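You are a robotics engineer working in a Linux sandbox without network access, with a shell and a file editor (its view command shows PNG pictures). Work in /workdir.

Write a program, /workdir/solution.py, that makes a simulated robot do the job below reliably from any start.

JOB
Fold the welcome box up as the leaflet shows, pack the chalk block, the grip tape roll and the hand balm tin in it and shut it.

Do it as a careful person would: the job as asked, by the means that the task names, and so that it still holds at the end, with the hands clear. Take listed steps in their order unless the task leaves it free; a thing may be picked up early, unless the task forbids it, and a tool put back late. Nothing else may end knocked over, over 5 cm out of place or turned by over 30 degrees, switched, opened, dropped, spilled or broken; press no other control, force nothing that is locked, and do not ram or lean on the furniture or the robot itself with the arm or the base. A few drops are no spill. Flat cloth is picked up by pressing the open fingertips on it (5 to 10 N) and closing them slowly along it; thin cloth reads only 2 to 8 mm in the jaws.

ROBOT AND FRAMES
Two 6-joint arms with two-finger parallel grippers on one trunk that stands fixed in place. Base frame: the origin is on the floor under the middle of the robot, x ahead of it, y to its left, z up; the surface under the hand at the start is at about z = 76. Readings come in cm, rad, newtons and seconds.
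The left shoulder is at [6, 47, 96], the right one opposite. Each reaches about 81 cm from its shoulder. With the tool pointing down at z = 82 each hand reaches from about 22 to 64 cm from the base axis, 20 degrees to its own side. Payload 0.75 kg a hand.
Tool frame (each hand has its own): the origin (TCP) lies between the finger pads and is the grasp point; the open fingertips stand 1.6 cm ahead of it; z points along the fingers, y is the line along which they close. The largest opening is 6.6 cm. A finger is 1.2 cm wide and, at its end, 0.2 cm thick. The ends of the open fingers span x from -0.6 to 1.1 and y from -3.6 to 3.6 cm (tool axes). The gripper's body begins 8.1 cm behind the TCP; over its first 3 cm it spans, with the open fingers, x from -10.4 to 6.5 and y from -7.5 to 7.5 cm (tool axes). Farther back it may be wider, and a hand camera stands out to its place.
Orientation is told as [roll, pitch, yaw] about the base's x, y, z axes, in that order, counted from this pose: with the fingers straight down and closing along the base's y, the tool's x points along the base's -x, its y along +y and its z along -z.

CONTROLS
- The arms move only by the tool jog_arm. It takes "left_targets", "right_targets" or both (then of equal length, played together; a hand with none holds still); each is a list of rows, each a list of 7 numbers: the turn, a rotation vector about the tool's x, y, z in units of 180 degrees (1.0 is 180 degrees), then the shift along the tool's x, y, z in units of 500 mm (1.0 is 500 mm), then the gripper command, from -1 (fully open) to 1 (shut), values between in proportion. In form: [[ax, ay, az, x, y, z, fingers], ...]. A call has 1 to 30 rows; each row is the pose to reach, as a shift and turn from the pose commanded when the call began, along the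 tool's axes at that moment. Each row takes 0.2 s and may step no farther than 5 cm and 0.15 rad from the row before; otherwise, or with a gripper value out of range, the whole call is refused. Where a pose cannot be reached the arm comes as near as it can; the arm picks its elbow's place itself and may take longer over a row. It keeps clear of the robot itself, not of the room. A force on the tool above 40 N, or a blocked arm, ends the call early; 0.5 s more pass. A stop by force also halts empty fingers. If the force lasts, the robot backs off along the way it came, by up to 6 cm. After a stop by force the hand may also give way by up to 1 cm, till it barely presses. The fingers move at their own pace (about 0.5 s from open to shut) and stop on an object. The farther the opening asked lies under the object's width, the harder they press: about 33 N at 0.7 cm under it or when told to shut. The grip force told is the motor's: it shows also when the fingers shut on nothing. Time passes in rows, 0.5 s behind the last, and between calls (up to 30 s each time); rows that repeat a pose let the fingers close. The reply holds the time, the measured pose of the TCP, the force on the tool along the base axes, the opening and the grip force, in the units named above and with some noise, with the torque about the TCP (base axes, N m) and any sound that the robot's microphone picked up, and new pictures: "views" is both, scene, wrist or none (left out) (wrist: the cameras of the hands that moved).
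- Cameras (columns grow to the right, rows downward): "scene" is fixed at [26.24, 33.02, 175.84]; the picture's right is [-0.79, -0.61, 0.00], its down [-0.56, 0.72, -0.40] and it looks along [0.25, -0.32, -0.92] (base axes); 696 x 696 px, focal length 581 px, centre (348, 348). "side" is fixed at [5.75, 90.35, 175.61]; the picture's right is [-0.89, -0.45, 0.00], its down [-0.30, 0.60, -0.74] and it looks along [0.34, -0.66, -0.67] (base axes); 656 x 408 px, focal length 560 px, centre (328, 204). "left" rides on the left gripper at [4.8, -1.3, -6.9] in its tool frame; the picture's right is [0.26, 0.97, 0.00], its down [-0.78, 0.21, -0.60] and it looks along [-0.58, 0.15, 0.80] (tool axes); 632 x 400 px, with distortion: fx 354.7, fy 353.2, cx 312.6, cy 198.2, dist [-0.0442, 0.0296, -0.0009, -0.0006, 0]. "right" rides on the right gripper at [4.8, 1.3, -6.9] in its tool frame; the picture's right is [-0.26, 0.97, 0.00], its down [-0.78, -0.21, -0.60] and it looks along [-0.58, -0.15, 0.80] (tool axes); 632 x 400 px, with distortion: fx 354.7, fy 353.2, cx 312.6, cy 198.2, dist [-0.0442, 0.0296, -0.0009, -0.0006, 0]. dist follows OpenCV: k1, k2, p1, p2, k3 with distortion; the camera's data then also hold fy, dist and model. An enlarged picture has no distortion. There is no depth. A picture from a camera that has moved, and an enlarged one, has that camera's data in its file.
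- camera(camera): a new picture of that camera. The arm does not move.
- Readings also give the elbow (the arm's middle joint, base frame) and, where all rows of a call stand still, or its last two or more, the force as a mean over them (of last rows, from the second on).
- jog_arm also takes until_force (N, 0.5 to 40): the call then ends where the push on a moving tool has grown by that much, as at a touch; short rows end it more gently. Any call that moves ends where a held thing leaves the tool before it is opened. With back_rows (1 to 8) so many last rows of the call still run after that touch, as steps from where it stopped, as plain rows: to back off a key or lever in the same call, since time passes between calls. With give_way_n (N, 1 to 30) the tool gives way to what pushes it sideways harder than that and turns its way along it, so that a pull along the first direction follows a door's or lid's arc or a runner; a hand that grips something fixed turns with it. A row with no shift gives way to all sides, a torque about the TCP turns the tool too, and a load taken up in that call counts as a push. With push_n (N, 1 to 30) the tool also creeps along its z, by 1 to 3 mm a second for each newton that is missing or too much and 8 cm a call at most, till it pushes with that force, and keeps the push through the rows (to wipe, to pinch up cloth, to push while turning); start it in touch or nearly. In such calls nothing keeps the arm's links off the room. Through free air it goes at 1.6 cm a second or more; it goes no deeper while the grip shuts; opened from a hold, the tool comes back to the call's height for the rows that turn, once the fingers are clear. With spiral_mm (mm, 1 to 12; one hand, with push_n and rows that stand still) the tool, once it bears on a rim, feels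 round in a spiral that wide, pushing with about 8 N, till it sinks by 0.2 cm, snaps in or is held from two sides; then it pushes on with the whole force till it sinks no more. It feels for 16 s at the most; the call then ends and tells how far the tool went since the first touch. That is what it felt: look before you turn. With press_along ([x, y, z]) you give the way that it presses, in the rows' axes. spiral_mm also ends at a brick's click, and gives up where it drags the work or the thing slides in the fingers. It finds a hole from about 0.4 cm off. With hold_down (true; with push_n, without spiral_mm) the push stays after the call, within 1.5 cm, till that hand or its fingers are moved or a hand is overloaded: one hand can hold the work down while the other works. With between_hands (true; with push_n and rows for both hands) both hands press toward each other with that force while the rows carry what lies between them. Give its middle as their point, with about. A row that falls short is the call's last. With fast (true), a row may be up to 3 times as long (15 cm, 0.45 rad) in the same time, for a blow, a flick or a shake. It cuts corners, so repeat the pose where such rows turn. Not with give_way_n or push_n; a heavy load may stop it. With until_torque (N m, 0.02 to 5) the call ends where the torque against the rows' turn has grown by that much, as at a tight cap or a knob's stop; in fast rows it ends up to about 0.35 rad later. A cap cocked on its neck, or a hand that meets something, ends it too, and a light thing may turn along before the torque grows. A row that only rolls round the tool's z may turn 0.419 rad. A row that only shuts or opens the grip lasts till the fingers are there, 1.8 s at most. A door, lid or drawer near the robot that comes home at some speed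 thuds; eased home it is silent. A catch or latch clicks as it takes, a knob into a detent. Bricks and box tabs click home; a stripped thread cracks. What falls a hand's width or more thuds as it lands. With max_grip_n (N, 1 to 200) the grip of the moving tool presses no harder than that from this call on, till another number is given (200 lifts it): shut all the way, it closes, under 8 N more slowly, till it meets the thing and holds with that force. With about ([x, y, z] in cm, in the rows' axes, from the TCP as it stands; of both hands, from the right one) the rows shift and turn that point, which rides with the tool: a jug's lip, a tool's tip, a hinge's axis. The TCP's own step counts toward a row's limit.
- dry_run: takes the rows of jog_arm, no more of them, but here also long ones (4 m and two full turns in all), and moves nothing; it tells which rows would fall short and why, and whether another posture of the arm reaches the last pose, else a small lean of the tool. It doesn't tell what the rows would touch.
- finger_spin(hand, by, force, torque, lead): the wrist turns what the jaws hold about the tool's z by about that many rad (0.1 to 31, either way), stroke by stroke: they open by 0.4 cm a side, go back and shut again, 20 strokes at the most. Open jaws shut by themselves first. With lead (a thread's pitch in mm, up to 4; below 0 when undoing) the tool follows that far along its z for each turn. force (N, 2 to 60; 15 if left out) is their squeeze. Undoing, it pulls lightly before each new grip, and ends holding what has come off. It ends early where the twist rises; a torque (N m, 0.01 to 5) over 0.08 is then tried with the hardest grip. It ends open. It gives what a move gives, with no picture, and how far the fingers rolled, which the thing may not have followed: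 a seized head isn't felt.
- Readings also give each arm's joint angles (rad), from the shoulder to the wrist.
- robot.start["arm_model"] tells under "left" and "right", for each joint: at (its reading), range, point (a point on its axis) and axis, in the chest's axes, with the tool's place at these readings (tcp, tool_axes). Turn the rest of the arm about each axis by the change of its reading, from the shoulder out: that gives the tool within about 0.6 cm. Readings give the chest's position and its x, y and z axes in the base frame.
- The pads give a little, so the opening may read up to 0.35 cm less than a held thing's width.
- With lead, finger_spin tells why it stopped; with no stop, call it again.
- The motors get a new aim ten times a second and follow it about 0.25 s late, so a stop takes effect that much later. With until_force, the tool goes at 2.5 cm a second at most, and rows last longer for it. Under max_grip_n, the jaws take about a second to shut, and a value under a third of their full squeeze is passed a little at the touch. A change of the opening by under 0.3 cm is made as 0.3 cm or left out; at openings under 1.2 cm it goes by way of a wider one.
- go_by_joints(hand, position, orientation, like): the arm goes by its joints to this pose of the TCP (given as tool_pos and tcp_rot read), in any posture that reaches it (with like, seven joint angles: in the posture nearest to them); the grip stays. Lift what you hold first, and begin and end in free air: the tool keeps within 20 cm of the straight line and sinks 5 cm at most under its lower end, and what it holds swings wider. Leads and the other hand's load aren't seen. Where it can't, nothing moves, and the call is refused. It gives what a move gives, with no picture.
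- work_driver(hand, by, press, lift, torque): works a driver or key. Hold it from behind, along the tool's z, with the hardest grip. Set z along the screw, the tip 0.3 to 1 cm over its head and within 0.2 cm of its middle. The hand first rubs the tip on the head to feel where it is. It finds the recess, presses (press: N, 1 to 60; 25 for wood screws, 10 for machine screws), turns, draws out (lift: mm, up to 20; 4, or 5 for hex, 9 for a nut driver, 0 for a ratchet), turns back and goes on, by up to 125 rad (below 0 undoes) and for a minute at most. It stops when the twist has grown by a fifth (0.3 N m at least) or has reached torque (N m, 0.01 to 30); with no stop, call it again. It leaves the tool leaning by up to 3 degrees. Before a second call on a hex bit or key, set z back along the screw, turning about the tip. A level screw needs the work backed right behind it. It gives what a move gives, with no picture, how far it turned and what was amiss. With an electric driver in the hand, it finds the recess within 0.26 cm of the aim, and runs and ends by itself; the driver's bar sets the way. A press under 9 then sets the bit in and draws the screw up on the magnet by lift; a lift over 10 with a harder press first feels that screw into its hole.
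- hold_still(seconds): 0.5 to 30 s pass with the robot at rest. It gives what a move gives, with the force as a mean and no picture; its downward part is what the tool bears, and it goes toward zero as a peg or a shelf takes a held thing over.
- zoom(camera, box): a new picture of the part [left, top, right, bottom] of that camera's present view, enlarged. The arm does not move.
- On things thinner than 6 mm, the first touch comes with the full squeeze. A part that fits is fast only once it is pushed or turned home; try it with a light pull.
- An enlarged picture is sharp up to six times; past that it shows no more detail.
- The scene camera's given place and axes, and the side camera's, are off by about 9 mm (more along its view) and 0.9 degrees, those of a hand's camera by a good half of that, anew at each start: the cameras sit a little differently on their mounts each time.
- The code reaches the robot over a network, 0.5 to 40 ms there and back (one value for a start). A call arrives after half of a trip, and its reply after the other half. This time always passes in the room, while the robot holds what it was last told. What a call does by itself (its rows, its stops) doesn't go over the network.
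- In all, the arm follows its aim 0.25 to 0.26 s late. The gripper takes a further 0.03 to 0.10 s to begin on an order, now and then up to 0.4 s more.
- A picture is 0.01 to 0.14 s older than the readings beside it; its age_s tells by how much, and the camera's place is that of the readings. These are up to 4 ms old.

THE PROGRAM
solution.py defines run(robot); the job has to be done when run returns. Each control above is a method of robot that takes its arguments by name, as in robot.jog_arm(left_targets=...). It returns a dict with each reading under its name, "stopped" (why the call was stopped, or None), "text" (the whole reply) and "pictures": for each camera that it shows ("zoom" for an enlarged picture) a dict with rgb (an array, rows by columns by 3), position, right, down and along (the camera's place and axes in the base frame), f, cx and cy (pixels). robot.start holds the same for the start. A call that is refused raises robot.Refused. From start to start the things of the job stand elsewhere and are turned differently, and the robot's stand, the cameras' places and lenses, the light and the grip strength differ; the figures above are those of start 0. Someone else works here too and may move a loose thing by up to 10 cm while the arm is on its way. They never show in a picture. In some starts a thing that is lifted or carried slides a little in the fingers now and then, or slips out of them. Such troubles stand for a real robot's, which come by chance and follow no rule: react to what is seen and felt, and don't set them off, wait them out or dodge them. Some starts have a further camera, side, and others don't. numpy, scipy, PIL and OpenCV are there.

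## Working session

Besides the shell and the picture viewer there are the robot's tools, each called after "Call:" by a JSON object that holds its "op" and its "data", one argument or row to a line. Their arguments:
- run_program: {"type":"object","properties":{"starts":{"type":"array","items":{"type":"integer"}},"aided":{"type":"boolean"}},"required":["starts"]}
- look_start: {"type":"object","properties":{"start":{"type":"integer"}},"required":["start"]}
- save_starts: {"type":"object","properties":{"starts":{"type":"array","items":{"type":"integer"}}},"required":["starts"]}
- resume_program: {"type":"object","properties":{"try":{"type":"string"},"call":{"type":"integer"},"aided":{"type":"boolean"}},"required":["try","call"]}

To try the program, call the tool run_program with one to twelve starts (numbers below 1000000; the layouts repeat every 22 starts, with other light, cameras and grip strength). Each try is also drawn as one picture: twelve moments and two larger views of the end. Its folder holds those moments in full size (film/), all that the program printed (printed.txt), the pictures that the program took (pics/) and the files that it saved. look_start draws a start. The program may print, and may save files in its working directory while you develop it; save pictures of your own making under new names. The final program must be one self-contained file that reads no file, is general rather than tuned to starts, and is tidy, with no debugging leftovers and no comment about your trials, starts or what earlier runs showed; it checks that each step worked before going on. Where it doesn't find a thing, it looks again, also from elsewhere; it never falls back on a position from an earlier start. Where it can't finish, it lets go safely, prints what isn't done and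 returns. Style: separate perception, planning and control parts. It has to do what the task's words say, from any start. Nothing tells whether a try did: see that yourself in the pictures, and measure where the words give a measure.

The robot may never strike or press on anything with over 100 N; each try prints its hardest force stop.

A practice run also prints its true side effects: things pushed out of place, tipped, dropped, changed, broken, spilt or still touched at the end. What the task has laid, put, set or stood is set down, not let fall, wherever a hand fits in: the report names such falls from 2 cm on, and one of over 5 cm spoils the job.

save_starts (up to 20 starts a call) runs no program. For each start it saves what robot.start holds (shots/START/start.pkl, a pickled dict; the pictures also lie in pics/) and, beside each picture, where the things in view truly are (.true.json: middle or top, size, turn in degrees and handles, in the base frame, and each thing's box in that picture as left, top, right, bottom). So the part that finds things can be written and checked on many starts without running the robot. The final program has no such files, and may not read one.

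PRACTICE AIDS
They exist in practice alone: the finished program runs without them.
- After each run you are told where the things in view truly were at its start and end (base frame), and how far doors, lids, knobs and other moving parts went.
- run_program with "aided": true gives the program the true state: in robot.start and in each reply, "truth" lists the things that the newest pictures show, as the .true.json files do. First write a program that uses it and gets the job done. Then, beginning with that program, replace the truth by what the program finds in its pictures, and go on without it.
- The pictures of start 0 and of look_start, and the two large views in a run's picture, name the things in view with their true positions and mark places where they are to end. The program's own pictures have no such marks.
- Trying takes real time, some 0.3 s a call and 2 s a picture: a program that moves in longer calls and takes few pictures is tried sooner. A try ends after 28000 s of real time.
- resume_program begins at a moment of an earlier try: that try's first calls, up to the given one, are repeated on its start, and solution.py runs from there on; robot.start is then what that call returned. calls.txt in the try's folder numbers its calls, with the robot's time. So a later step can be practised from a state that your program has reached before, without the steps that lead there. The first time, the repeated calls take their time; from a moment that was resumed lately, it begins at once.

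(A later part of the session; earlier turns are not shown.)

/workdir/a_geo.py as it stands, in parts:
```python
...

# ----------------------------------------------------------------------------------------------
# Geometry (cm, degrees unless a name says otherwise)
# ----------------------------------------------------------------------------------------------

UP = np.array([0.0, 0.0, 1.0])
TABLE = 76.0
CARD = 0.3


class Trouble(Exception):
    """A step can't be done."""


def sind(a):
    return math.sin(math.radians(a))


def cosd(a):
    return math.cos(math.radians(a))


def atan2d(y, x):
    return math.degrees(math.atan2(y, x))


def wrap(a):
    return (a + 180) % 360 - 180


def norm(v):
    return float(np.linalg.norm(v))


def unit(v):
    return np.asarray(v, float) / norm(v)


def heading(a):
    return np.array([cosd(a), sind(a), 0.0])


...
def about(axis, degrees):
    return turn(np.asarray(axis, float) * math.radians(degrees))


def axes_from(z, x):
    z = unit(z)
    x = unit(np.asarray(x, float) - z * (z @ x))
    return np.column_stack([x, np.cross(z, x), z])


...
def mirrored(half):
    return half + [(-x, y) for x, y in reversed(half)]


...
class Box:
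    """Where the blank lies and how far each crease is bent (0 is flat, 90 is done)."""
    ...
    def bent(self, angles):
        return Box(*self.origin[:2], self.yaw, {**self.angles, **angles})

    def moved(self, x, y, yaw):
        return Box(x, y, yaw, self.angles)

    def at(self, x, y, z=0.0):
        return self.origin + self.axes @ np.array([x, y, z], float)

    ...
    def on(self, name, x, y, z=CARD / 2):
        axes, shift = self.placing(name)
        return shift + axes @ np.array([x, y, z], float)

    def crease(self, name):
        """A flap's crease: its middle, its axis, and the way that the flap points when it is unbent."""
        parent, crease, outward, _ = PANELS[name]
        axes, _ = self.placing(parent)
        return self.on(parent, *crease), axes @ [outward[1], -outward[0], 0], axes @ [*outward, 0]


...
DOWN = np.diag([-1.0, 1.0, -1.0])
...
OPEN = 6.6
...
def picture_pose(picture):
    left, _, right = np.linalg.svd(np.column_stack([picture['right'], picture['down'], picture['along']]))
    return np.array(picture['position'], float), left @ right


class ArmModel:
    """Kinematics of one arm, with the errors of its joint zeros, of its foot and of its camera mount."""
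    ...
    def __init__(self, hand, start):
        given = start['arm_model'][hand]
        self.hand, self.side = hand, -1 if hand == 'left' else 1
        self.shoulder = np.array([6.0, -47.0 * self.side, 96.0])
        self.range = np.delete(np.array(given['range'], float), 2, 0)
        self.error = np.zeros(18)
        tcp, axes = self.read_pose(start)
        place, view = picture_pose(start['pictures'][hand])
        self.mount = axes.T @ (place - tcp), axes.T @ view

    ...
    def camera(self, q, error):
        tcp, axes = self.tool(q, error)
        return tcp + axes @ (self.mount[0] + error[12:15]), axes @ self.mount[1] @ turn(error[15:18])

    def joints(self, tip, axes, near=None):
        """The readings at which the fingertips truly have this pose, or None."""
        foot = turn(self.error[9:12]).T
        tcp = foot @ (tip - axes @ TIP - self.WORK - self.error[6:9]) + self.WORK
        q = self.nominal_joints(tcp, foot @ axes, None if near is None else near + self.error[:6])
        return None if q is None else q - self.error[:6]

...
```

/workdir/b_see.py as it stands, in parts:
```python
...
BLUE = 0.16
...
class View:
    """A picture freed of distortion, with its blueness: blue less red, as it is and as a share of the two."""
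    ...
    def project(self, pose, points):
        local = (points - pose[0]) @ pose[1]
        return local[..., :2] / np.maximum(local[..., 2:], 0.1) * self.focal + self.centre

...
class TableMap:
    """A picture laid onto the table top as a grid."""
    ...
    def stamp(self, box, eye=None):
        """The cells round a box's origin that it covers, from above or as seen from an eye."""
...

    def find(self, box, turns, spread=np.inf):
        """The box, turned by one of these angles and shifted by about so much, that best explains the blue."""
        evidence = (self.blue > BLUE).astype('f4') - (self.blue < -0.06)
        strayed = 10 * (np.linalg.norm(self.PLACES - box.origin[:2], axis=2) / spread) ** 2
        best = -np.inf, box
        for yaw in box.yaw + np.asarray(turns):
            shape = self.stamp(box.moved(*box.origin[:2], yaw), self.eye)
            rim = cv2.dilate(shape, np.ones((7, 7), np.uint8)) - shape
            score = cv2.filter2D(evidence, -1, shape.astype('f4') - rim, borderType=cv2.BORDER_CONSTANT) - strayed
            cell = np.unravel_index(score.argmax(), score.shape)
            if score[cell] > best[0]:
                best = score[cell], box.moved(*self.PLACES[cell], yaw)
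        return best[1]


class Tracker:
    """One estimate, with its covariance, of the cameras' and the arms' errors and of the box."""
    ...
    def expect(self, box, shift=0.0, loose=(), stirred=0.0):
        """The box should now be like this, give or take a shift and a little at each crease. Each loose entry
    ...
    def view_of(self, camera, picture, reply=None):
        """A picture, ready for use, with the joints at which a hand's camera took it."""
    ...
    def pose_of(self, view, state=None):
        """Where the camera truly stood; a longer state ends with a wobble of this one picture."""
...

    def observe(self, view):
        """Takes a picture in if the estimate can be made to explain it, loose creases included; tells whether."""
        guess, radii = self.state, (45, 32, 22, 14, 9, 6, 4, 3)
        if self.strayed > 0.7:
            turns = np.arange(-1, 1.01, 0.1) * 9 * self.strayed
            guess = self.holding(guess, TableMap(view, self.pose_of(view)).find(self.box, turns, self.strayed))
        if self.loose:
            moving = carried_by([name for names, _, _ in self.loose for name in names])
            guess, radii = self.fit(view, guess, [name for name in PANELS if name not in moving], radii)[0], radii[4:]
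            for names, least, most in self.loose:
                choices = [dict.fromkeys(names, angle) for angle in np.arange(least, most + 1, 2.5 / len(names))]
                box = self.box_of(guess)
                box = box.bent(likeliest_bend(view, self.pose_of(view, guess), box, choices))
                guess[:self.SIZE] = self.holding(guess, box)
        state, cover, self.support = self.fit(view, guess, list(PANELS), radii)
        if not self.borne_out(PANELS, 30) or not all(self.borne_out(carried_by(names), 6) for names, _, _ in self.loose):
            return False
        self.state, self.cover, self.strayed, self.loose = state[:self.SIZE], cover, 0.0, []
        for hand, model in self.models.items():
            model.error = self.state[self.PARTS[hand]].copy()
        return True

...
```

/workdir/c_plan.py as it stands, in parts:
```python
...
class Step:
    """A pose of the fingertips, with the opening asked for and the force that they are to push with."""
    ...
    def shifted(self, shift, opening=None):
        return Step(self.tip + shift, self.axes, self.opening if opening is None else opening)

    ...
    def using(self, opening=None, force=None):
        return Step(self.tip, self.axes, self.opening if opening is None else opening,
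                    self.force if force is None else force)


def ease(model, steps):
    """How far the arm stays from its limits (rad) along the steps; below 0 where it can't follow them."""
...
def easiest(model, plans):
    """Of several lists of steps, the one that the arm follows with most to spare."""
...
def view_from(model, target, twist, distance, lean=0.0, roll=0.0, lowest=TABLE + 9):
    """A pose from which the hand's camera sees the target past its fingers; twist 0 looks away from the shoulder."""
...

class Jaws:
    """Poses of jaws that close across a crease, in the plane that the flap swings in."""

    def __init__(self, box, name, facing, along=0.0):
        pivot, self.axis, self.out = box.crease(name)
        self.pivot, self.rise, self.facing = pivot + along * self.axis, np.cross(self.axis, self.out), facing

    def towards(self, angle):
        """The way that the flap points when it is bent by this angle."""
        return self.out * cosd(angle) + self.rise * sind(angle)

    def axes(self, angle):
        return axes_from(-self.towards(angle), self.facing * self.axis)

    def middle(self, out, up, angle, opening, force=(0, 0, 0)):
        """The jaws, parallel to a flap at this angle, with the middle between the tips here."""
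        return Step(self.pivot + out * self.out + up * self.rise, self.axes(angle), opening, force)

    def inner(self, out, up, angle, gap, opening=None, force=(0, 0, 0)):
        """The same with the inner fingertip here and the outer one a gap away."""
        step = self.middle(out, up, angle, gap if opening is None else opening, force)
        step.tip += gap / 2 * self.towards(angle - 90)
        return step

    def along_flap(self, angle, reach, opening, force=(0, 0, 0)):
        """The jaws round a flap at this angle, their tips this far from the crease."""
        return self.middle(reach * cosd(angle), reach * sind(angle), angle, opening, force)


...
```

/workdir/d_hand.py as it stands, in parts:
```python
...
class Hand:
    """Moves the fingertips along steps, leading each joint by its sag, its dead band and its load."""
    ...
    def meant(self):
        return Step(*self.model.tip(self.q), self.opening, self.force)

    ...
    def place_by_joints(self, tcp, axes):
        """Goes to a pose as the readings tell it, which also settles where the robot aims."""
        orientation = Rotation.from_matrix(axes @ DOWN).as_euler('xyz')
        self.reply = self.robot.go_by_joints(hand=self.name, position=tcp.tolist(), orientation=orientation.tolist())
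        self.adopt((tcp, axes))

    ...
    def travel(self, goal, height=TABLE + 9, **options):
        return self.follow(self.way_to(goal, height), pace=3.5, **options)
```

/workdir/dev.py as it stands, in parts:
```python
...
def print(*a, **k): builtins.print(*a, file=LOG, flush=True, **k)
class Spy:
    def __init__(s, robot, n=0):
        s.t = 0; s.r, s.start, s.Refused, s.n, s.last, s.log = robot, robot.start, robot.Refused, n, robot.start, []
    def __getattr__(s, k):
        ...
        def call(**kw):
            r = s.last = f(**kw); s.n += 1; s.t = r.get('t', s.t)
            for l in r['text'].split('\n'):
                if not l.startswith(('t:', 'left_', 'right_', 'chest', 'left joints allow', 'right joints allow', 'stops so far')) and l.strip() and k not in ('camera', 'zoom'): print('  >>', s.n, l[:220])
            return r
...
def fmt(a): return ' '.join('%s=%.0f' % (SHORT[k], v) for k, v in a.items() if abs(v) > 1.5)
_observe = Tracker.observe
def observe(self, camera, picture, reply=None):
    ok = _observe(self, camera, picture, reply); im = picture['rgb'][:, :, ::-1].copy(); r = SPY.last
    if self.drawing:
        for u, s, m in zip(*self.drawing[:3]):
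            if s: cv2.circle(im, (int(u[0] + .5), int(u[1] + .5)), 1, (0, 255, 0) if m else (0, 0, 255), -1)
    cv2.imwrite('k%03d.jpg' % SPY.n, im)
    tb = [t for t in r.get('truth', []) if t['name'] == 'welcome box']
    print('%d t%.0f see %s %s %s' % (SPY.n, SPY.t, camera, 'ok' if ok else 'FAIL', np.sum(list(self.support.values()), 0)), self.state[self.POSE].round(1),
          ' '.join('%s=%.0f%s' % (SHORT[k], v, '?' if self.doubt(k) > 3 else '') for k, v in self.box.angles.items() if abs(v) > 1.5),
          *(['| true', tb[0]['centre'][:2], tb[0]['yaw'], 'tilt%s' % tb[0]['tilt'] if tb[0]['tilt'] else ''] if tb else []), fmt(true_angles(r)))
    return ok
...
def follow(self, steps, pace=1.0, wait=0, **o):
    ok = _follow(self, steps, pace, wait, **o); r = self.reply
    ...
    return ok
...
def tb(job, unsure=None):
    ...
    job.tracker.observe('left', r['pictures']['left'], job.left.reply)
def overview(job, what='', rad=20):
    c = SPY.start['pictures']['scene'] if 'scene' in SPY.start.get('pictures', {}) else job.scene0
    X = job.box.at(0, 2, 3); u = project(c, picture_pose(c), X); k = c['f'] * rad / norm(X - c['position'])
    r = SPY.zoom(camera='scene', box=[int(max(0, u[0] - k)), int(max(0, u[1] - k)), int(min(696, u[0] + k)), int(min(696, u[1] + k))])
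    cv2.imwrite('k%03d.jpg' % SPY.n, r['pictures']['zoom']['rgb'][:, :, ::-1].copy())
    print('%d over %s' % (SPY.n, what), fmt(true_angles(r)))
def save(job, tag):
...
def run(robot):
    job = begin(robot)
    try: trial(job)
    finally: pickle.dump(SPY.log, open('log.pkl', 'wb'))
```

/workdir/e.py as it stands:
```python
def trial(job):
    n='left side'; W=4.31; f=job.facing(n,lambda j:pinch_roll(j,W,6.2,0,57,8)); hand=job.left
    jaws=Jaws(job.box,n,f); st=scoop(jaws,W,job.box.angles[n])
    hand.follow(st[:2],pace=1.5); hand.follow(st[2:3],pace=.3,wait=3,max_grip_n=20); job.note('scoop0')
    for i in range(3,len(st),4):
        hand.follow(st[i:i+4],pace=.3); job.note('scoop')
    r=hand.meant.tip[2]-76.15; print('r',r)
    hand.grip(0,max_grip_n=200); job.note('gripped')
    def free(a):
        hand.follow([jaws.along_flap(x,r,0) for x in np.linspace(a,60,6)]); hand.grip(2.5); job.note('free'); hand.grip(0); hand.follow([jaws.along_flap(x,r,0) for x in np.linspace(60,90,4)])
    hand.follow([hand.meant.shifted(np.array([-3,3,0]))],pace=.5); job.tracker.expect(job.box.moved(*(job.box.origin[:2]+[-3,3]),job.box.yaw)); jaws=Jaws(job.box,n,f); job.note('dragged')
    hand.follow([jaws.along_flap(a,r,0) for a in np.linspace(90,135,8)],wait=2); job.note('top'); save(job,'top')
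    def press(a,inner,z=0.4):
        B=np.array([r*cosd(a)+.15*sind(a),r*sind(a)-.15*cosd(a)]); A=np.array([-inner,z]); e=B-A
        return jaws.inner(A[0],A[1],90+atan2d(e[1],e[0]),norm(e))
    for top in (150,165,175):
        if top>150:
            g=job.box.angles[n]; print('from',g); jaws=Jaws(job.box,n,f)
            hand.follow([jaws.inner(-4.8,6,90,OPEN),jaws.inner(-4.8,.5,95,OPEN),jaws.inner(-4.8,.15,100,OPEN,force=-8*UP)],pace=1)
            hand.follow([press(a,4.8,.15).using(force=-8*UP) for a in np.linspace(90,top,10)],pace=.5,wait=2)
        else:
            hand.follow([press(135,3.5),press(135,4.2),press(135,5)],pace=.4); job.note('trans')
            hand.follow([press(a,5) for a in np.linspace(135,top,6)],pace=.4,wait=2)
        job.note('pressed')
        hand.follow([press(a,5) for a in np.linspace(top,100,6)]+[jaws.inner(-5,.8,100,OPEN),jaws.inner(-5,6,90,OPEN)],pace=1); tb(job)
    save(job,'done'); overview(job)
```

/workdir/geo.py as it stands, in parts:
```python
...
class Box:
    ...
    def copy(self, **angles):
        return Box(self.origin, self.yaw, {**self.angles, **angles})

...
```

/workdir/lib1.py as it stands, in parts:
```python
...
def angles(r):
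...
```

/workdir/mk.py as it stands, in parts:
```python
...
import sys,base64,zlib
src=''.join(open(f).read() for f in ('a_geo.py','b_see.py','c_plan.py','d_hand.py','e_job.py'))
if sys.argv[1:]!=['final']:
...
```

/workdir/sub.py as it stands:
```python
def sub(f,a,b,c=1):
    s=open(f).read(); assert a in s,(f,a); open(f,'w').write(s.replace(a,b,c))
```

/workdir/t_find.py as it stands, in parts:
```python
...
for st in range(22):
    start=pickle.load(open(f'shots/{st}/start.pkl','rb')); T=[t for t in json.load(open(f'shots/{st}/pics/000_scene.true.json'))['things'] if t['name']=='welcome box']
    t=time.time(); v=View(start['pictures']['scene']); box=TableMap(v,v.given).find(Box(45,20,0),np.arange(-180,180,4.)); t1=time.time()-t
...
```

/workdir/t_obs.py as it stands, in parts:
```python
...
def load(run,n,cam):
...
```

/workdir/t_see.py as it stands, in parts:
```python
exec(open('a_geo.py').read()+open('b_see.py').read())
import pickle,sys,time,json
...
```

View /workdir/v/m.jpg

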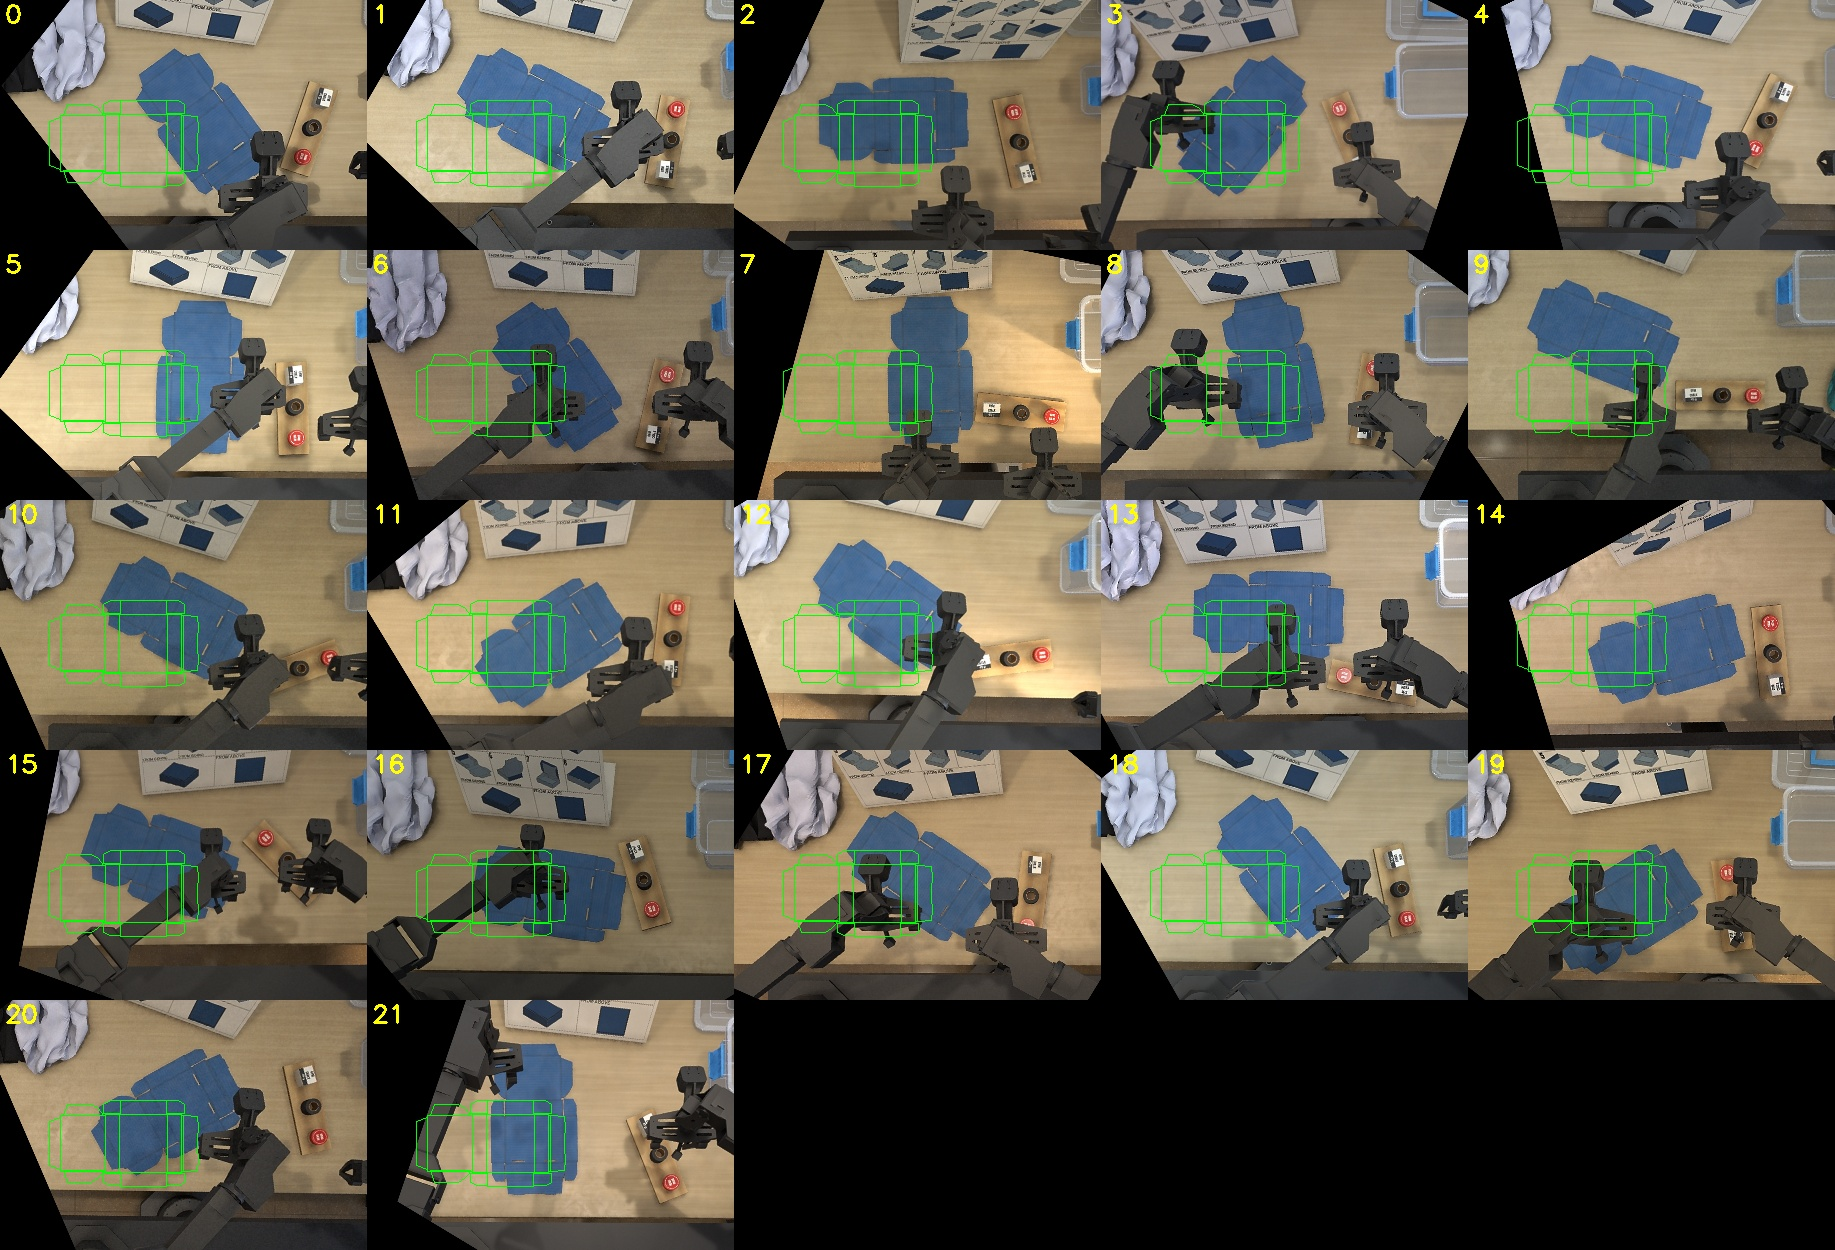

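```bash
cd /workdir && python3 - <<'E'
from sub import sub
sub('b_see.py','''    def find(self, box, turns, spread=np.inf):''','''    def clutter(self, box):
        """From 0 to 1, how unlike the table round the box each cell looks."""
        tint = cv2.GaussianBlur(np.log(self.rgb + 8), (0, 0), 1)
        tint = np.dstack([tint[..., 0] - tint[..., 1], tint[..., 2] - tint[..., 1], 0.08 * tint[..., 1]])
        away = np.linalg.norm(self.PLACES - box.origin[:2], axis=2)
        card = cv2.dilate(((self.blue > BLUE) & (away < 33)).astype(np.uint8), np.ones((7, 7), np.uint8)) > 0
        unlike = np.linalg.norm(tint - np.median(tint[self.seen & ~card & (away < 22)], 0), axis=2)
        return np.where(self.seen, np.clip(unlike / 0.04 - 1, 0, 1) * ~card, 0.2).astype('f4')

    def find(self, box, turns, spread=np.inf):''')
open('c_plan.py','a').write('''

def slide_route(table, clutter, box, goal):
    """Places of the box on a way to about the goal, on which it keeps off the clutter as well as it can."""
    def apart(place):
        return np.square(table.PLACES - place.origin[:2]).sum(2)

    yaws = box.yaw + wrap(goal.yaw - box.yaw) * np.clip(np.linspace(-0.2, 1.1, 16), 0, 1)
    costs = [1e4 * apart(box)]
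    for yaw in yaws:
        shape = cv2.blur(table.stamp(box.moved(0, 0, yaw)).astype('f4'), (7, 7))
        reached = costs[-1]
        for axis in (0, 1):
            reached = np.min([np.roll(reached, step, axis) + 0.5 * step ** 2 for step in range(-8, 9)], 0)
        costs.append(reached + cv2.filter2D(clutter, -1, shape, borderType=cv2.BORDER_REPLICATE))
    route, pull = [goal], 20.0
    for cost, yaw in zip(costs[::-1], yaws[::-1]):
        cell = np.unravel_index((cost + pull * apart(route[-1])).argmin(), cost.shape)
        route.append(box.moved(*table.PLACES[cell], yaw))
        pull = 0.5 / table.CELL ** 2
    return route[:0:-1]
''')
E
cat > top.py <<'E'
exec(open('a_geo.py').read()+open('b_see.py').read()+open('c_plan.py').read())
import pickle,sys,time
ims=[]
for st in (0,3,5,7,8,9,10,12,13,14,19,21):
    start=pickle.load(open(f'shots/{st}/start.pkl','rb')); v=View(start['pictures']['scene']); tm=TableMap(v,v.given)
    box=tm.find(Box(45,20,0),np.arange(-180,180,4.)); cl=tm.clutter(box); t=time.time(); route=slide_route(tm,cl,box,Box(43,32,0)); print(st,route[-1].origin[:2],round(time.time()-t,2))
    im=tm.rgb[:,:,::-1].copy(); im[...,2]=im[...,2]*(1-cl)+255*cl; im=cv2.resize(im.astype(np.uint8),None,fx=2,fy=2)
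    for b in route:
        c=np.array([b.at(x,y)[:2] for x,y in mirrored([(8.1,-16.3),(12.9,-11.5),(12.9,11),(11.7,22.7),(6.6,28.3)])]); cv2.polylines(im,[np.int32((c-tm.CORNER)[:,::-1]*4)],True,(0,255,0),1)
    im=im[:300,50:470][::-1,::-1].copy(); cv2.putText(im,str(st),(5,22),0,.8,(0,255,255),2); ims.append(im)
cv2.imwrite('v/m.jpg',np.vstack([np.hstack(ims[i:i+4]) for i in range(0,12,4)]))
E
python3 top.py | paste -sd' '
```

```text
0 [43.5 31.5] 0.11 3 [41.5 30. ] 0.09 5 [43.5 25.5] 0.1 7 [43.5 31.5] 0.1 8 [43.5 26. ] 0.1 9 [46. 34.] 0.11 10 [43. 32.] 0.09 12 [43.  32.5] 0.09 13 [46.5 27. ] 0.09 14 [43. 31.] 0.1 19 [46. 31.] 0.1 21 [42.5 28.5] 0.09
```

View /workdir/v/m.jpg

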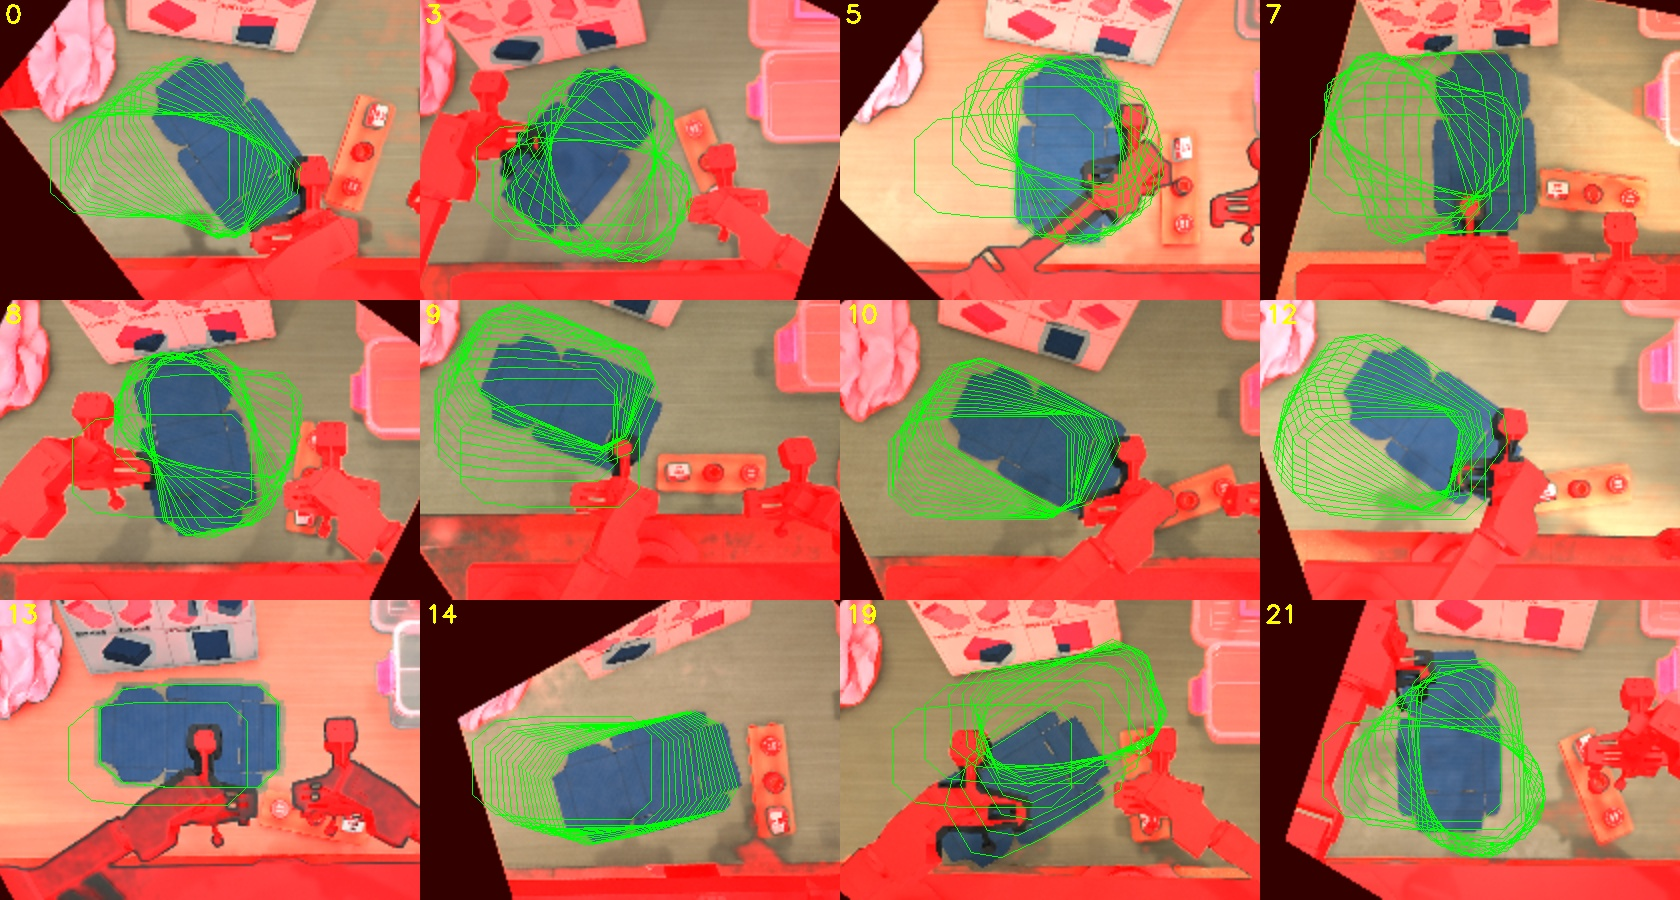

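```bash
cd /workdir && python3 - <<'E'
s=open('c_plan.py').read()
head=s[:s.index('class Jaws:')]
open('c_plan.py','w').write(head+'''def slide_route(table, clutter, box, goal, shoulder):
    """Places of the box on a way to about the goal, on which it keeps off the clutter as well as it can."""
    def apart(point):
        return np.square(table.PLACES - point[:2]).sum(2)

    yaws = box.yaw + wrap(goal.yaw - box.yaw) * np.clip(np.linspace(-0.2, 1.1, 16), 0, 1)
    costs, too_far = [1e4 * apart(box.origin)], 20 * np.maximum(np.sqrt(apart(shoulder)) - 53, 0) ** 2
    for yaw in yaws:
        shape = cv2.blur(table.stamp(box.moved(0, 0, yaw)).astype('f4'), (7, 7))
        reached = costs[-1]
        for axis in (0, 1):
            reached = np.min([np.roll(reached, step, axis) + 0.5 * step ** 2 for step in range(-8, 9)], 0)
        costs.append(reached + too_far + 0.5 * cv2.filter2D(clutter, -1, shape, borderType=cv2.BORDER_REPLICATE))
    route, pull = [goal], 40.0
    for cost, yaw in zip(costs[::-1], yaws[::-1]):
        cell = np.unravel_index((cost + pull * apart(route[-1].origin)).argmin(), cost.shape)
        route.append(box.moved(*table.PLACES[cell], yaw))
        pull = 0.5 / table.CELL ** 2
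    return route[:0:-1]


def sliding(route, grip, twist, press):
    """Both open fingertips press on the card at a point of the pattern and take it along the route."""
    steps = [Step(box.at(*grip, CARD), box.axes @ about(UP, twist) @ DOWN, OPEN, -press * UP) for box in route]
    return [steps[0].shifted(2 * UP), steps[0].shifted(0 * UP)] + steps + [steps[-1].shifted(0 * UP), steps[-1].shifted(3 * UP)]


class Jaws:
    """Poses of jaws that close across a crease, in the plane that the flap swings in."""

    def __init__(self, box, name, facing, along=0.0):
        pivot, self.axis, self.out = box.crease(name)
        self.pivot, self.rise, self.facing = pivot + along * self.axis, np.cross(self.axis, self.out), facing

    def towards(self, angle):
        """The way that the flap points when it is bent by this angle."""
        return self.out * cosd(angle) + self.rise * sind(angle)

    def axes(self, angle):
        return axes_from(-self.towards(angle), self.facing * self.axis)

    def middle(self, out, up, angle, opening, force=(0, 0, 0)):
        """The jaws, parallel to a flap at this angle, with the middle between the tips here."""
        return Step(self.pivot + out * self.out + up * self.rise, self.axes(angle), opening, force)

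    def inner(self, out, up, angle, gap, opening=None, force=(0, 0, 0)):
        """The same with the inner fingertip here and the outer one a gap away."""
        step = self.middle(out, up, angle, gap if opening is None else opening, force)
        step.tip += gap / 2 * self.towards(angle - 90)
        return step

    def viewpoint(self, height=10.0):
        """From here the hand's camera looks along the crease."""
        return self.middle(0, height, 90, OPEN).shifted(8 * self.facing * self.axis)


LEVEL = 90 - atan2d(CARD, OPEN)
STEEPEST = 42.0


def overbend(rest):
    """How far a crease has to be bent to stay at this angle."""
    return rest / 0.58 + 11


def pinch_setting(jaws, width, press):
    """The outer tip nudges the edge of a flat flap, the inner one presses on the card behind the crease."""
    inner, low = width - OPEN - 0.3, CARD / 2
    return [jaws.inner(inner + 0.7, low + 1.5, LEVEL - 1.5, OPEN),
            jaws.inner(inner + 0.6, low + 0.2, LEVEL - 1.5, OPEN),
            jaws.inner(inner, low + 0.17, LEVEL - 1.5, OPEN),
            jaws.inner(inner, low, LEVEL - 0.5, OPEN, force=-press / 2 * UP),
            jaws.inner(inner, low, LEVEL, OPEN, force=-press * (UP + 0.4 * jaws.out))]


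def pinch_roll(jaws, width, gap, start, top, press):
    """The hand rolls over its inner tip and the outer one, squeezing the edge, carries the flap up."""
    steps, deep = [], width * sind(start)
    behind = gap - width * cosd(start)
    for angle in np.arange(start, top + 1, 3.0):
        edge = np.array([behind + width * cosd(angle), width * sind(angle)])
        gap = math.sqrt(edge @ edge - deep ** 2)
        roll = atan2d(edge[1], edge[0]) - atan2d(deep, gap)
        shove = 0.3 + 0.5 * (angle - start) / (top - start)
        steps.append(jaws.inner(-behind - shove, CARD / 2 + 0.2 * sind(roll), LEVEL + 0.3 + roll, gap, 0,
                                -press * (UP + 0.4 * jaws.out)))
    return steps


def sweep(jaws, width, start, top, press):
    """The inner tip stays on the card behind the crease while the outer finger bends a raised flap on.
    Returns the steps down to the card, and the steps of the stroke by the flap's angle."""
    def edge(angle):
        return np.array([anchor + width * cosd(angle) + CARD / 2 * sind(angle),
                         width * sind(angle) - CARD / 2 * (1 + cosd(angle))])

    anchor = min(OPEN - 0.45 - width * cosd(start) - CARD / 2 * sind(start), width + 0.3)
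    needed = math.sqrt(max(edge(start) @ edge(start) - (OPEN - 0.45) ** 2, 0))
    deep = min(max(0.4 * width, needed), edge(start)[1])
    stroke = {}
    for angle in np.linspace(start, top, math.ceil((top - start) / 4) + 1):
        out, up = edge(angle)
        roll = atan2d(up, out) - math.degrees(math.asin(min(deep / math.hypot(out, up), 1)))
        if roll + 90 < angle or math.hypot(out, up) < deep:
            roll = atan2d(up - deep * sind(angle), out - deep * cosd(angle))
        roll = min(roll, STEEPEST)
        gap = room = out * cosd(roll) + up * sind(roll)
        if roll + 90 < angle:
            gap = (CARD / 2 * (1 + cosd(angle)) + anchor * sind(angle)) / sind(angle - roll)
        if gap < 1.3 or room < 0.25:
            break
        stroke[angle] = jaws.inner(-anchor, CARD / 2 + 0.2 * sind(roll), 90 + roll, gap,
                                   force=-(press + 10 * max(-cosd(angle), 0) ** 2) * UP)
        if len(stroke) == 1:
            down = jaws.inner(-anchor, CARD / 2, 90 + roll, OPEN)
    return [down.shifted(-(width + 1) * down.axes[:, 2]), down.shifted(0.3 * UP), down.using(force=-press * UP)], stroke


def ear_sweep(box, name, facing, start, top, press):
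    """One tip stays on the base beside the side wall while the other finger carries an ear round towards it.
    Returns the steps down to the card, and the steps of the stroke by the ear's angle."""
    pivot, axis, out = box.crease(name)
    hinge = pivot + 1.9 * axis * np.sign(axis[2])
    inward = unit(np.cross(axis, out) * [1, 1, 0])
    anchor, lean, half_width = np.array([-4.2, 2.1]), 6.0, 1.2

    def pose(finger, force):
        way = unit(finger - anchor)
        across, gap = way[0] * out + way[1] * inward, norm(finger - anchor) + 4.1 * sind(lean)
        closing = across * cosd(lean) + UP * sind(lean)
        tip = (hinge + anchor[0] * out + anchor[1] * inward) * [1, 1, 0] + (TABLE + CARD) * UP + gap / 2 * closing
        return Step(tip, axes_from(across * sind(lean) - UP * cosd(lean), facing * np.cross(UP, across)), gap, force)

    def finger_at(angle, clear):
        along, normal = np.array([cosd(angle), sind(angle)]), np.array([sind(angle), -cosd(angle)])
        for radius in np.arange(3.4, 0.5, -0.05):
            finger = radius * along
            for _ in range(3):
                finger = radius * along + (CARD / 2 + clear + half_width * abs(unit(finger - anchor) @ along)) * normal
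            if norm(finger - anchor) < OPEN - 0.45:
                break
        return finger

    down = pose(finger_at(start, 0.6), (0, 0, 0))
    stroke = {angle: pose(finger_at(angle, 0), -press * UP) for angle in np.linspace(start, top, math.ceil((top - start) / 5) + 1)}
    stroke = {angle: step for angle, step in stroke.items() if step.opening > 1.3}
    return [down.shifted(-5.5 * down.axes[:, 2]), down.shifted(0.3 * UP), down.using(force=-press * UP)], stroke
''')
open('e_job.py','w').write('''
# ----------------------------------------------------------------------------------------------
# Control: the job
# ----------------------------------------------------------------------------------------------

PRESS = 8.0
WIDTHS = {'left side': 4.31, 'right side': 4.31, 'left wing': 3.51, 'right wing': 3.51, 'flap': 3.46, 'inner': 4.08}


class Job:
    def __init__(self, robot):
        self.robot = robot
        self.left, self.right = Hand(robot, 'left'), Hand(robot, 'right')
        self.tracker = self.table = self.clutter = None

    @property
    def box(self):
        return self.tracker.box

    def park(self):
        for hand in (self.left, self.right):
            side = hand.model.side
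            hand.place_by_joints(np.array([25.0, -72 * side, 106]), about(UP, -45 * side) @ DOWN)

    def view(self, camera, reply=None):
        return self.tracker.view_of(camera, self.robot.camera(camera=camera)['pictures'][camera], reply)

    def look(self, hand, pose=None, height=TABLE + 9):
        """Takes a picture with a hand's camera, from a pose if one is given; tells whether the box was made out."""
        if pose is not None:
            hand.travel(pose, height, wait=1)
        return self.tracker.observe(self.view(hand.name, hand.reply))

    def inspect(self, target, first=None):
        """Looks at a point of the box, from ever other places, until the box is made out."""
        hand = self.left
        poses = [first] + [view_from(hand.model, target, twist, 26, 10) for twist in (0, -80, 80, -40, 40)]
        if not any(self.look(hand, pose) for pose in poses if pose and ease(hand.model, [pose]) > 0):
            raise Trouble('the box is not made out')

    def survey(self):
        self.park()
        self.tracker = Tracker({'left': self.left.model, 'right': self.right.model}, Box(45, 20, 0))
        view = self.view('scene')
        self.tracker.expect(TableMap(view, view.given).find(self.box, np.arange(-180, 180, 4.0)))
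        self.tracker.observe(view)
        self.table = TableMap(view, self.tracker.pose_of(view))
        self.clutter = self.table.clutter(self.box)

    def calibrate(self, views):
        for twist, lean, roll in views:
            pose = view_from(self.left.model, self.box.at(0, 3), twist, 24, lean, roll)
            if pose:
                self.look(self.left, pose, TABLE + 12)

    def slide_blank(self, goal):
        hand = self.left
        route = [self.box] + slide_route(self.table, self.clutter, self.box, goal, hand.model.shoulder)
        steps = easiest(hand.model, [sliding(route, (0, 0), twist, PRESS) for twist in range(0, 360, 30)])
        hand.travel(steps[0])
        hand.follow(steps[1:3], pace=0.6)
        hand.follow(steps[3:], pace=1.2)
        self.tracker.expect(route[-1], 3.0)
        self.inspect(self.box.at(0, 3))

    def facing(self, name, plan):
        """Which way round the jaws best follow a plan for a flap."""
        plans = [plan(Jaws(self.box, name, facing)) for facing in (1, -1)]
        return (1, -1)[plans.index(easiest(self.left.model, plans))]

    def pinch_up(self, jaws, width, start=0.0, top=57.0):
        hand = self.left
        steps = pinch_setting(jaws, width, PRESS)
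        hand.travel(steps[0], TABLE + 7)
        hand.follow(steps[1:], pace=0.4, wait=2)
        steps = pinch_roll(jaws, width, hand.gap - 0.1, start, top, PRESS)
        hand.follow([hand.meant.using(0)], wait=6, max_grip_n=8)
        hand.follow(steps)
        self.note('pinched')
        last = steps[-1].using(force=np.zeros(3))
        hand.follow([last.using(OPEN), last.shifted(UP, OPEN), last.shifted(UP * 4.5, OPEN)], max_grip_n=200)

    def stroke(self, setting, stroke):
        """Sets a tip down, bends a flap, and comes back as far as the flap springs back."""
        hand = self.left
        hand.travel(setting[0], TABLE + 7)
        hand.follow(setting[1:2], pace=1.5)
        hand.follow(setting[2:] + list(stroke.values()), pace=0.5, wait=2)
        self.note('bent to %.0f' % max(stroke))
        back = [step for angle, step in reversed(stroke.items()) if overbend(angle + 14) > max(stroke)][::2]
        last = back[-1].using(force=np.zeros(3))
        hand.follow(back + [last, last.shifted(-6 * last.axes[:, 2])], pace=1.0)

    def fold_flap(self, name, least, goal):
        width = WIDTHS[name]
        facing = self.facing(name, lambda jaws: [jaws.viewpoint(), *sweep(jaws, width, 26, 150, PRESS)[1].values()])
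        for _ in range(7):
            jaws = Jaws(self.box, name, facing)
            self.inspect(jaws.pivot, jaws.viewpoint())
            jaws, rest = Jaws(self.box, name, facing), self.box.angles[name]
            if rest >= least:
                return
            if rest < 8:
                self.pinch_up(jaws, width)
            else:
                self.stroke(*sweep(jaws, width, rest, min(overbend(goal), 176), PRESS))
            self.tracker.expect(self.box, 0.6, [((name,), 0, 110)], 1.0)
        raise Trouble('the %s does not stay up' % name)

    def fold_ear(self, name, least):
        hand = self.left
        for _ in range(3):
            plans = [ear_sweep(self.box, name, facing, self.box.angles[name], 145, PRESS) for facing in (1, -1)]
            strokes = [list(stroke.values()) for _, stroke in plans]
            self.stroke(*plans[strokes.index(easiest(hand.model, strokes))])
            self.tracker.expect(self.box, 0.6, [((name,), 0, 110)], 2.0)
            self.inspect(self.box.crease(name)[0])
            if self.box.angles[name] >= least:
                return
        raise Trouble('the %s does not stay in' % name)

    def note(self, what):
        pass
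''')
from sub import sub
sub('dev.py','''def observe(self, camera, picture, reply=None):
    ok = _observe(self, camera, picture, reply); im = picture['rgb'][:, :, ::-1].copy(); r = SPY.last
    if self.drawing:''','''def observe(self, view):
    self.drawing = None; camera = view.camera
    if KEEP[0]: pickle.dump((self.state, self.cover, self.strayed, self.loose, SPY.last, {h: m.__dict__ for h, m in self.models.items()}, SPY.gaps), open('o%03d.pkl' % SPY.n, 'wb'))
    ok = _observe(self, view); im = view.rgb[:, :, ::-1].copy(); r = SPY.last
    if self.drawing:''')
sub('dev.py',"_observe = Tracker.observe","KEEP = [True]\n_observe = Tracker.observe")
sub('dev.py',"s.t = r.get('t', s.t)","s.t = r.get('t', s.t)\n            if 'left_grip_width' in r: s.gaps = {a: b for a, b in r.items() if a not in ('pictures', 'truth', 'text')}")
sub('dev.py',"s.t = 0;","s.t = 0; s.gaps = {};")
s=open('dev.py').read(); a=s.index('def tb('); b=s.index('def overview'); s=s[:a]+s[b:]
s=s.replace("u = project(c, picture_pose(c), X);","P = picture_pose(c); l = (X - P[0]) @ P[1]; u = l[:2] / l[2] * c['f'] + c['cx'];")
s=s.replace("    try: trial(job)\n","    try: trial(job)\n    except Exception:\n        import traceback; print(traceback.format_exc()[-900:])\n")
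open('dev.py','w').write(s)
open('e.py','w').write('''def trial(job):
    job.survey(); cv2.imwrite('clutter.png', (job.table.rgb[:,:,::-1]*(1-job.clutter[...,None]*[1,1,0])).astype(np.uint8))
    job.calibrate(((0, 10, 0), (-90, 5, 30), (90, 5, -30), (0, -15, 0)))
    save(job,'cal')
    job.slide_blank(Box(43,32,0))
    save(job,'slid')
    job.calibrate(((-90, 5, -30), (90, 5, 30), (0, 30, 0)))
    job.fold_flap('left side',84,90); save(job,'ls')
    job.fold_ear('left front ear',65); save(job,'ear'); overview(job)
''')
E
cat > t_plan.py <<'E'
exec(''.join(open(f).read() for f in ('a_geo.py','b_see.py','c_plan.py')))
import pickle
np.set_printoptions(precision=2,suppress=True,linewidth=170)
start=pickle.load(open('shots/0/start.pkl','rb')); m=ArmModel('left',start); b=Box(43,32,0)
def show(st): print(' '.join('%.0f:%.0f/%.1f'%(a,math.degrees(math.acos(-s.axes[2,2])),s.opening) for a,s in list(st.items())[::3]+list(st.items())[-1:]))
for W,r in ((4.31,15),(4.31,26),(4.31,60),(4.31,80),(3.5,26),(3.5,75)): show(sweep(Jaws(b,'left side',1),W,r,170,8)[1])
for n in ('left side','right side','left wing','right wing','flap','inner'):
    print(n,[round(ease(m,[Jaws(b,n,f).viewpoint(),*sweep(Jaws(b,n,f),4.3,26,150,8)[1].values()]),2) for f in (1,-1)])
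b=b.bent({'left side':90,'right side':90})
for n in ('left front ear','left back ear','right front ear','right back ear'):
    print(n,[round(ease(m,ear_sweep(b,n,f,0,145,8)[1].values()),2) for f in (1,-1)])
st=ear_sweep(b,n,1,0,145,8); show(st[1]); print([ (s.tip,s.opening) for s in st[0]])
E
python3 t_plan.py; python3 mk.py
```

```text
15:0/6.1 27:8/6.0 39:16/5.9 51:25/5.6 63:33/5.4 75:42/5.1 87:42/4.5 98:42/3.9 110:42/3.1 122:42/2.2 134:42/1.4 138:42/1.3
26:0/6.1 38:8/6.0 50:15/5.7 62:23/5.4 74:31/5.1 86:38/4.7 98:42/4.1 110:42/3.3 122:42/2.4 134:42/1.6 146:42/1.3 146:42/1.3
60:0/6.1 72:4/5.6 84:7/5.0 95:9/4.2 107:10/3.8 119:10/3.7 131:9/3.5 142:8/3.4 150:7/3.3
80:10/6.1 92:13/5.5 103:14/4.7 115:15/4.3 127:14/4.1 139:12/3.8 150:10/3.6 162:7/3.4 170:4/3.4
26:0/6.1 38:6/6.0 50:12/5.7 62:18/5.4 74:24/5.0 86:30/4.5 98:35/4.0 110:40/3.5 122:42/2.8 134:42/2.2 146:42/1.7 154:42/1.4
75:19/5.6 87:24/5.1 99:27/4.6 111:30/3.9 122:31/3.3 134:31/2.8 146:28/2.4 158:22/2.1 170:12/1.8 170:12/1.8
left side [np.float64(0.45), np.float64(0.46)]
right side [np.float64(-0.01), np.float64(0.15)]
left wing [np.float64(0.43), np.float64(0.43)]
right wing [np.float64(-0.0), np.float64(-0.01)]
flap [np.float64(-0.04), np.float64(0.61)]
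inner [np.float64(0.57), np.float64(-0.06)]
left front ear [np.float64(-0.03), np.float64(0.48)]
left back ear [np.float64(0.54), np.float64(0.11)]
right front ear [np.float64(-0.01), np.float64(0.54)]
right back ear [np.float64(0.59), np.float64(-0.01)]
0:6/6.6 15:6/6.6 30:6/6.6 45:6/6.6 60:6/6.6 75:6/6.2 90:6/5.3 105:6/4.2 120:6/3.4 135:6/2.8 145:6/2.5
[(array([51.21, 36.73, 82.11]), 6.546366942433078), (array([51.57, 37.18, 76.94]), 6.546366942433078), (array([51.57, 37.18, 76.64]), 6.546366942433078)]
```

```bash
cd /workdir && python3 - <<'E'
from sub import sub
sub('c_plan.py','''    def edge(angle):
        return np.array([anchor + width * cosd(angle) + CARD / 2 * sind(angle),
                         width * sind(angle) - CARD / 2 * (1 + cosd(angle))])

    anchor = min(OPEN - 0.45 - width * cosd(start) - CARD / 2 * sind(start), width + 0.3)
    needed = math.sqrt(max(edge(start) @ edge(start) - (OPEN - 0.45) ** 2, 0))
    deep = min(max(0.4 * width, needed), edge(start)[1])
    stroke = {}
''','''    def edge(angle):
        return (width * cosd(angle) + CARD / 2 * sind(angle), width * sind(angle) - CARD / 2 * (1 + cosd(angle)))

    out, up = edge(start)
    deep, stroke = min(0.45 * width, up), {}
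    anchor = min(math.sqrt((OPEN - 0.45) ** 2 + deep ** 2 - up ** 2) - out, width + 0.3)
''')
sub('c_plan.py',"        out, up = edge(angle)\n        roll","        out, up = np.add(edge(angle), (anchor, 0))\n        roll")
E
cat >> t_plan.py <<'E'
b=Box(43,32,0); print(m.range.T)
for n in ('right side','right wing'):
  for f in (1,-1):
    q=None
    for s in [Jaws(b,n,f).viewpoint(),*sweep(Jaws(b,n,f),3.5,26,150,8)[1].values()][::8]:
        q=m.joints(s.tip,s.axes,q); print(n,f,q)
E
python3 t_plan.py | grep -v np.float
```

```text
15:0/6.1 27:8/6.0 39:16/5.9 51:25/5.6 63:33/5.4 75:42/5.1 87:42/4.5 98:42/3.9 110:42/3.1 122:42/2.2 134:42/1.4 138:42/1.3
26:0/6.1 38:8/6.0 50:15/5.7 62:23/5.4 74:31/5.1 86:38/4.7 98:42/4.1 110:42/3.3 122:42/2.4 134:42/1.6 146:42/1.3 146:42/1.3
60:15/6.1 72:21/5.7 84:27/5.2 95:33/4.7 107:38/4.0 119:42/3.3 131:42/2.5 142:42/2.0 154:42/1.5 158:42/1.3
80:22/6.1 92:26/5.5 103:30/4.8 115:32/4.1 127:33/3.3 139:32/2.9 150:28/2.4 162:21/2.0 166:17/1.9
26:0/6.1 38:6/6.0 50:12/5.7 62:18/5.4 74:24/5.0 86:30/4.5 98:35/4.0 110:40/3.5 122:42/2.8 134:42/2.2 146:42/1.7 154:42/1.4
75:18/5.6 87:22/5.1 99:25/4.5 111:27/3.9 122:28/3.3 134:27/2.9 146:25/2.5 158:19/2.2 170:10/2.0 170:10/2.0
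0:6/6.6 15:6/6.6 30:6/6.6 45:6/6.6 60:6/6.6 75:6/6.2 90:6/5.3 105:6/4.2 120:6/3.4 135:6/2.8 145:6/2.5
[(array([51.21, 36.73, 82.11]), 6.546366942433078), (array([51.57, 37.18, 76.94]), 6.546366942433078), (array([51.57, 37.18, 76.64]), 6.546366942433078)]
[[-3.05 -1.82  0.03 -3.05 -1.83 -3.05]
 [ 3.05  1.22  3.11  3.05  2.2   3.05]]
right side 1 [0.46 0.62 1.25 0.   1.26 2.03]
right side 1 [ 0.35  0.55  1.77 -0.15  0.59  2.04]
right side 1 [ 0.41  0.47  2.02 -0.86  0.26  2.77]
right side 1 [ 0.46  0.47  2.19 -2.12  0.36  4.08]
right side 1 [ 0.47  0.48  2.21 -2.16  0.38  4.13]
right side -1 [ 0.16  0.47  1.53  0.    1.15 -1.41]
right side -1 [ 0.36  0.55  1.76 -0.16  0.6  -1.09]
right side -1 [ 0.42  0.47  2.01 -0.86  0.27 -0.36]
right side -1 [ 0.48  0.47  2.18 -2.08  0.36  0.91]
right side -1 [ 0.49  0.48  2.2  -2.13  0.38  0.97]
right wing 1 [0.08 0.44 1.57 0.   1.13 1.65]
right wing 1 [-0.11  0.48  1.9   0.05  0.51  1.42]
right wing 1 [-0.13  0.4   2.15  0.7   0.1   0.76]
right wing 1 [-0.15  0.41  2.33  2.84  0.34 -1.4 ]
right wing 1 [-0.15  0.42  2.35  2.86  0.37 -1.42]
right wing -1 [-0.25  0.48  1.5  -0.    1.16 -1.82]
right wing -1 [-0.09  0.48  1.9   0.05  0.51 -1.7 ]
right wing -1 [-0.11  0.4   2.16  0.65  0.09 -2.32]
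right wing -1 [-0.13  0.41  2.33  2.88  0.34 -4.56]
right wing -1 [-0.13  0.42  2.35  2.9   0.37 -4.58]
```

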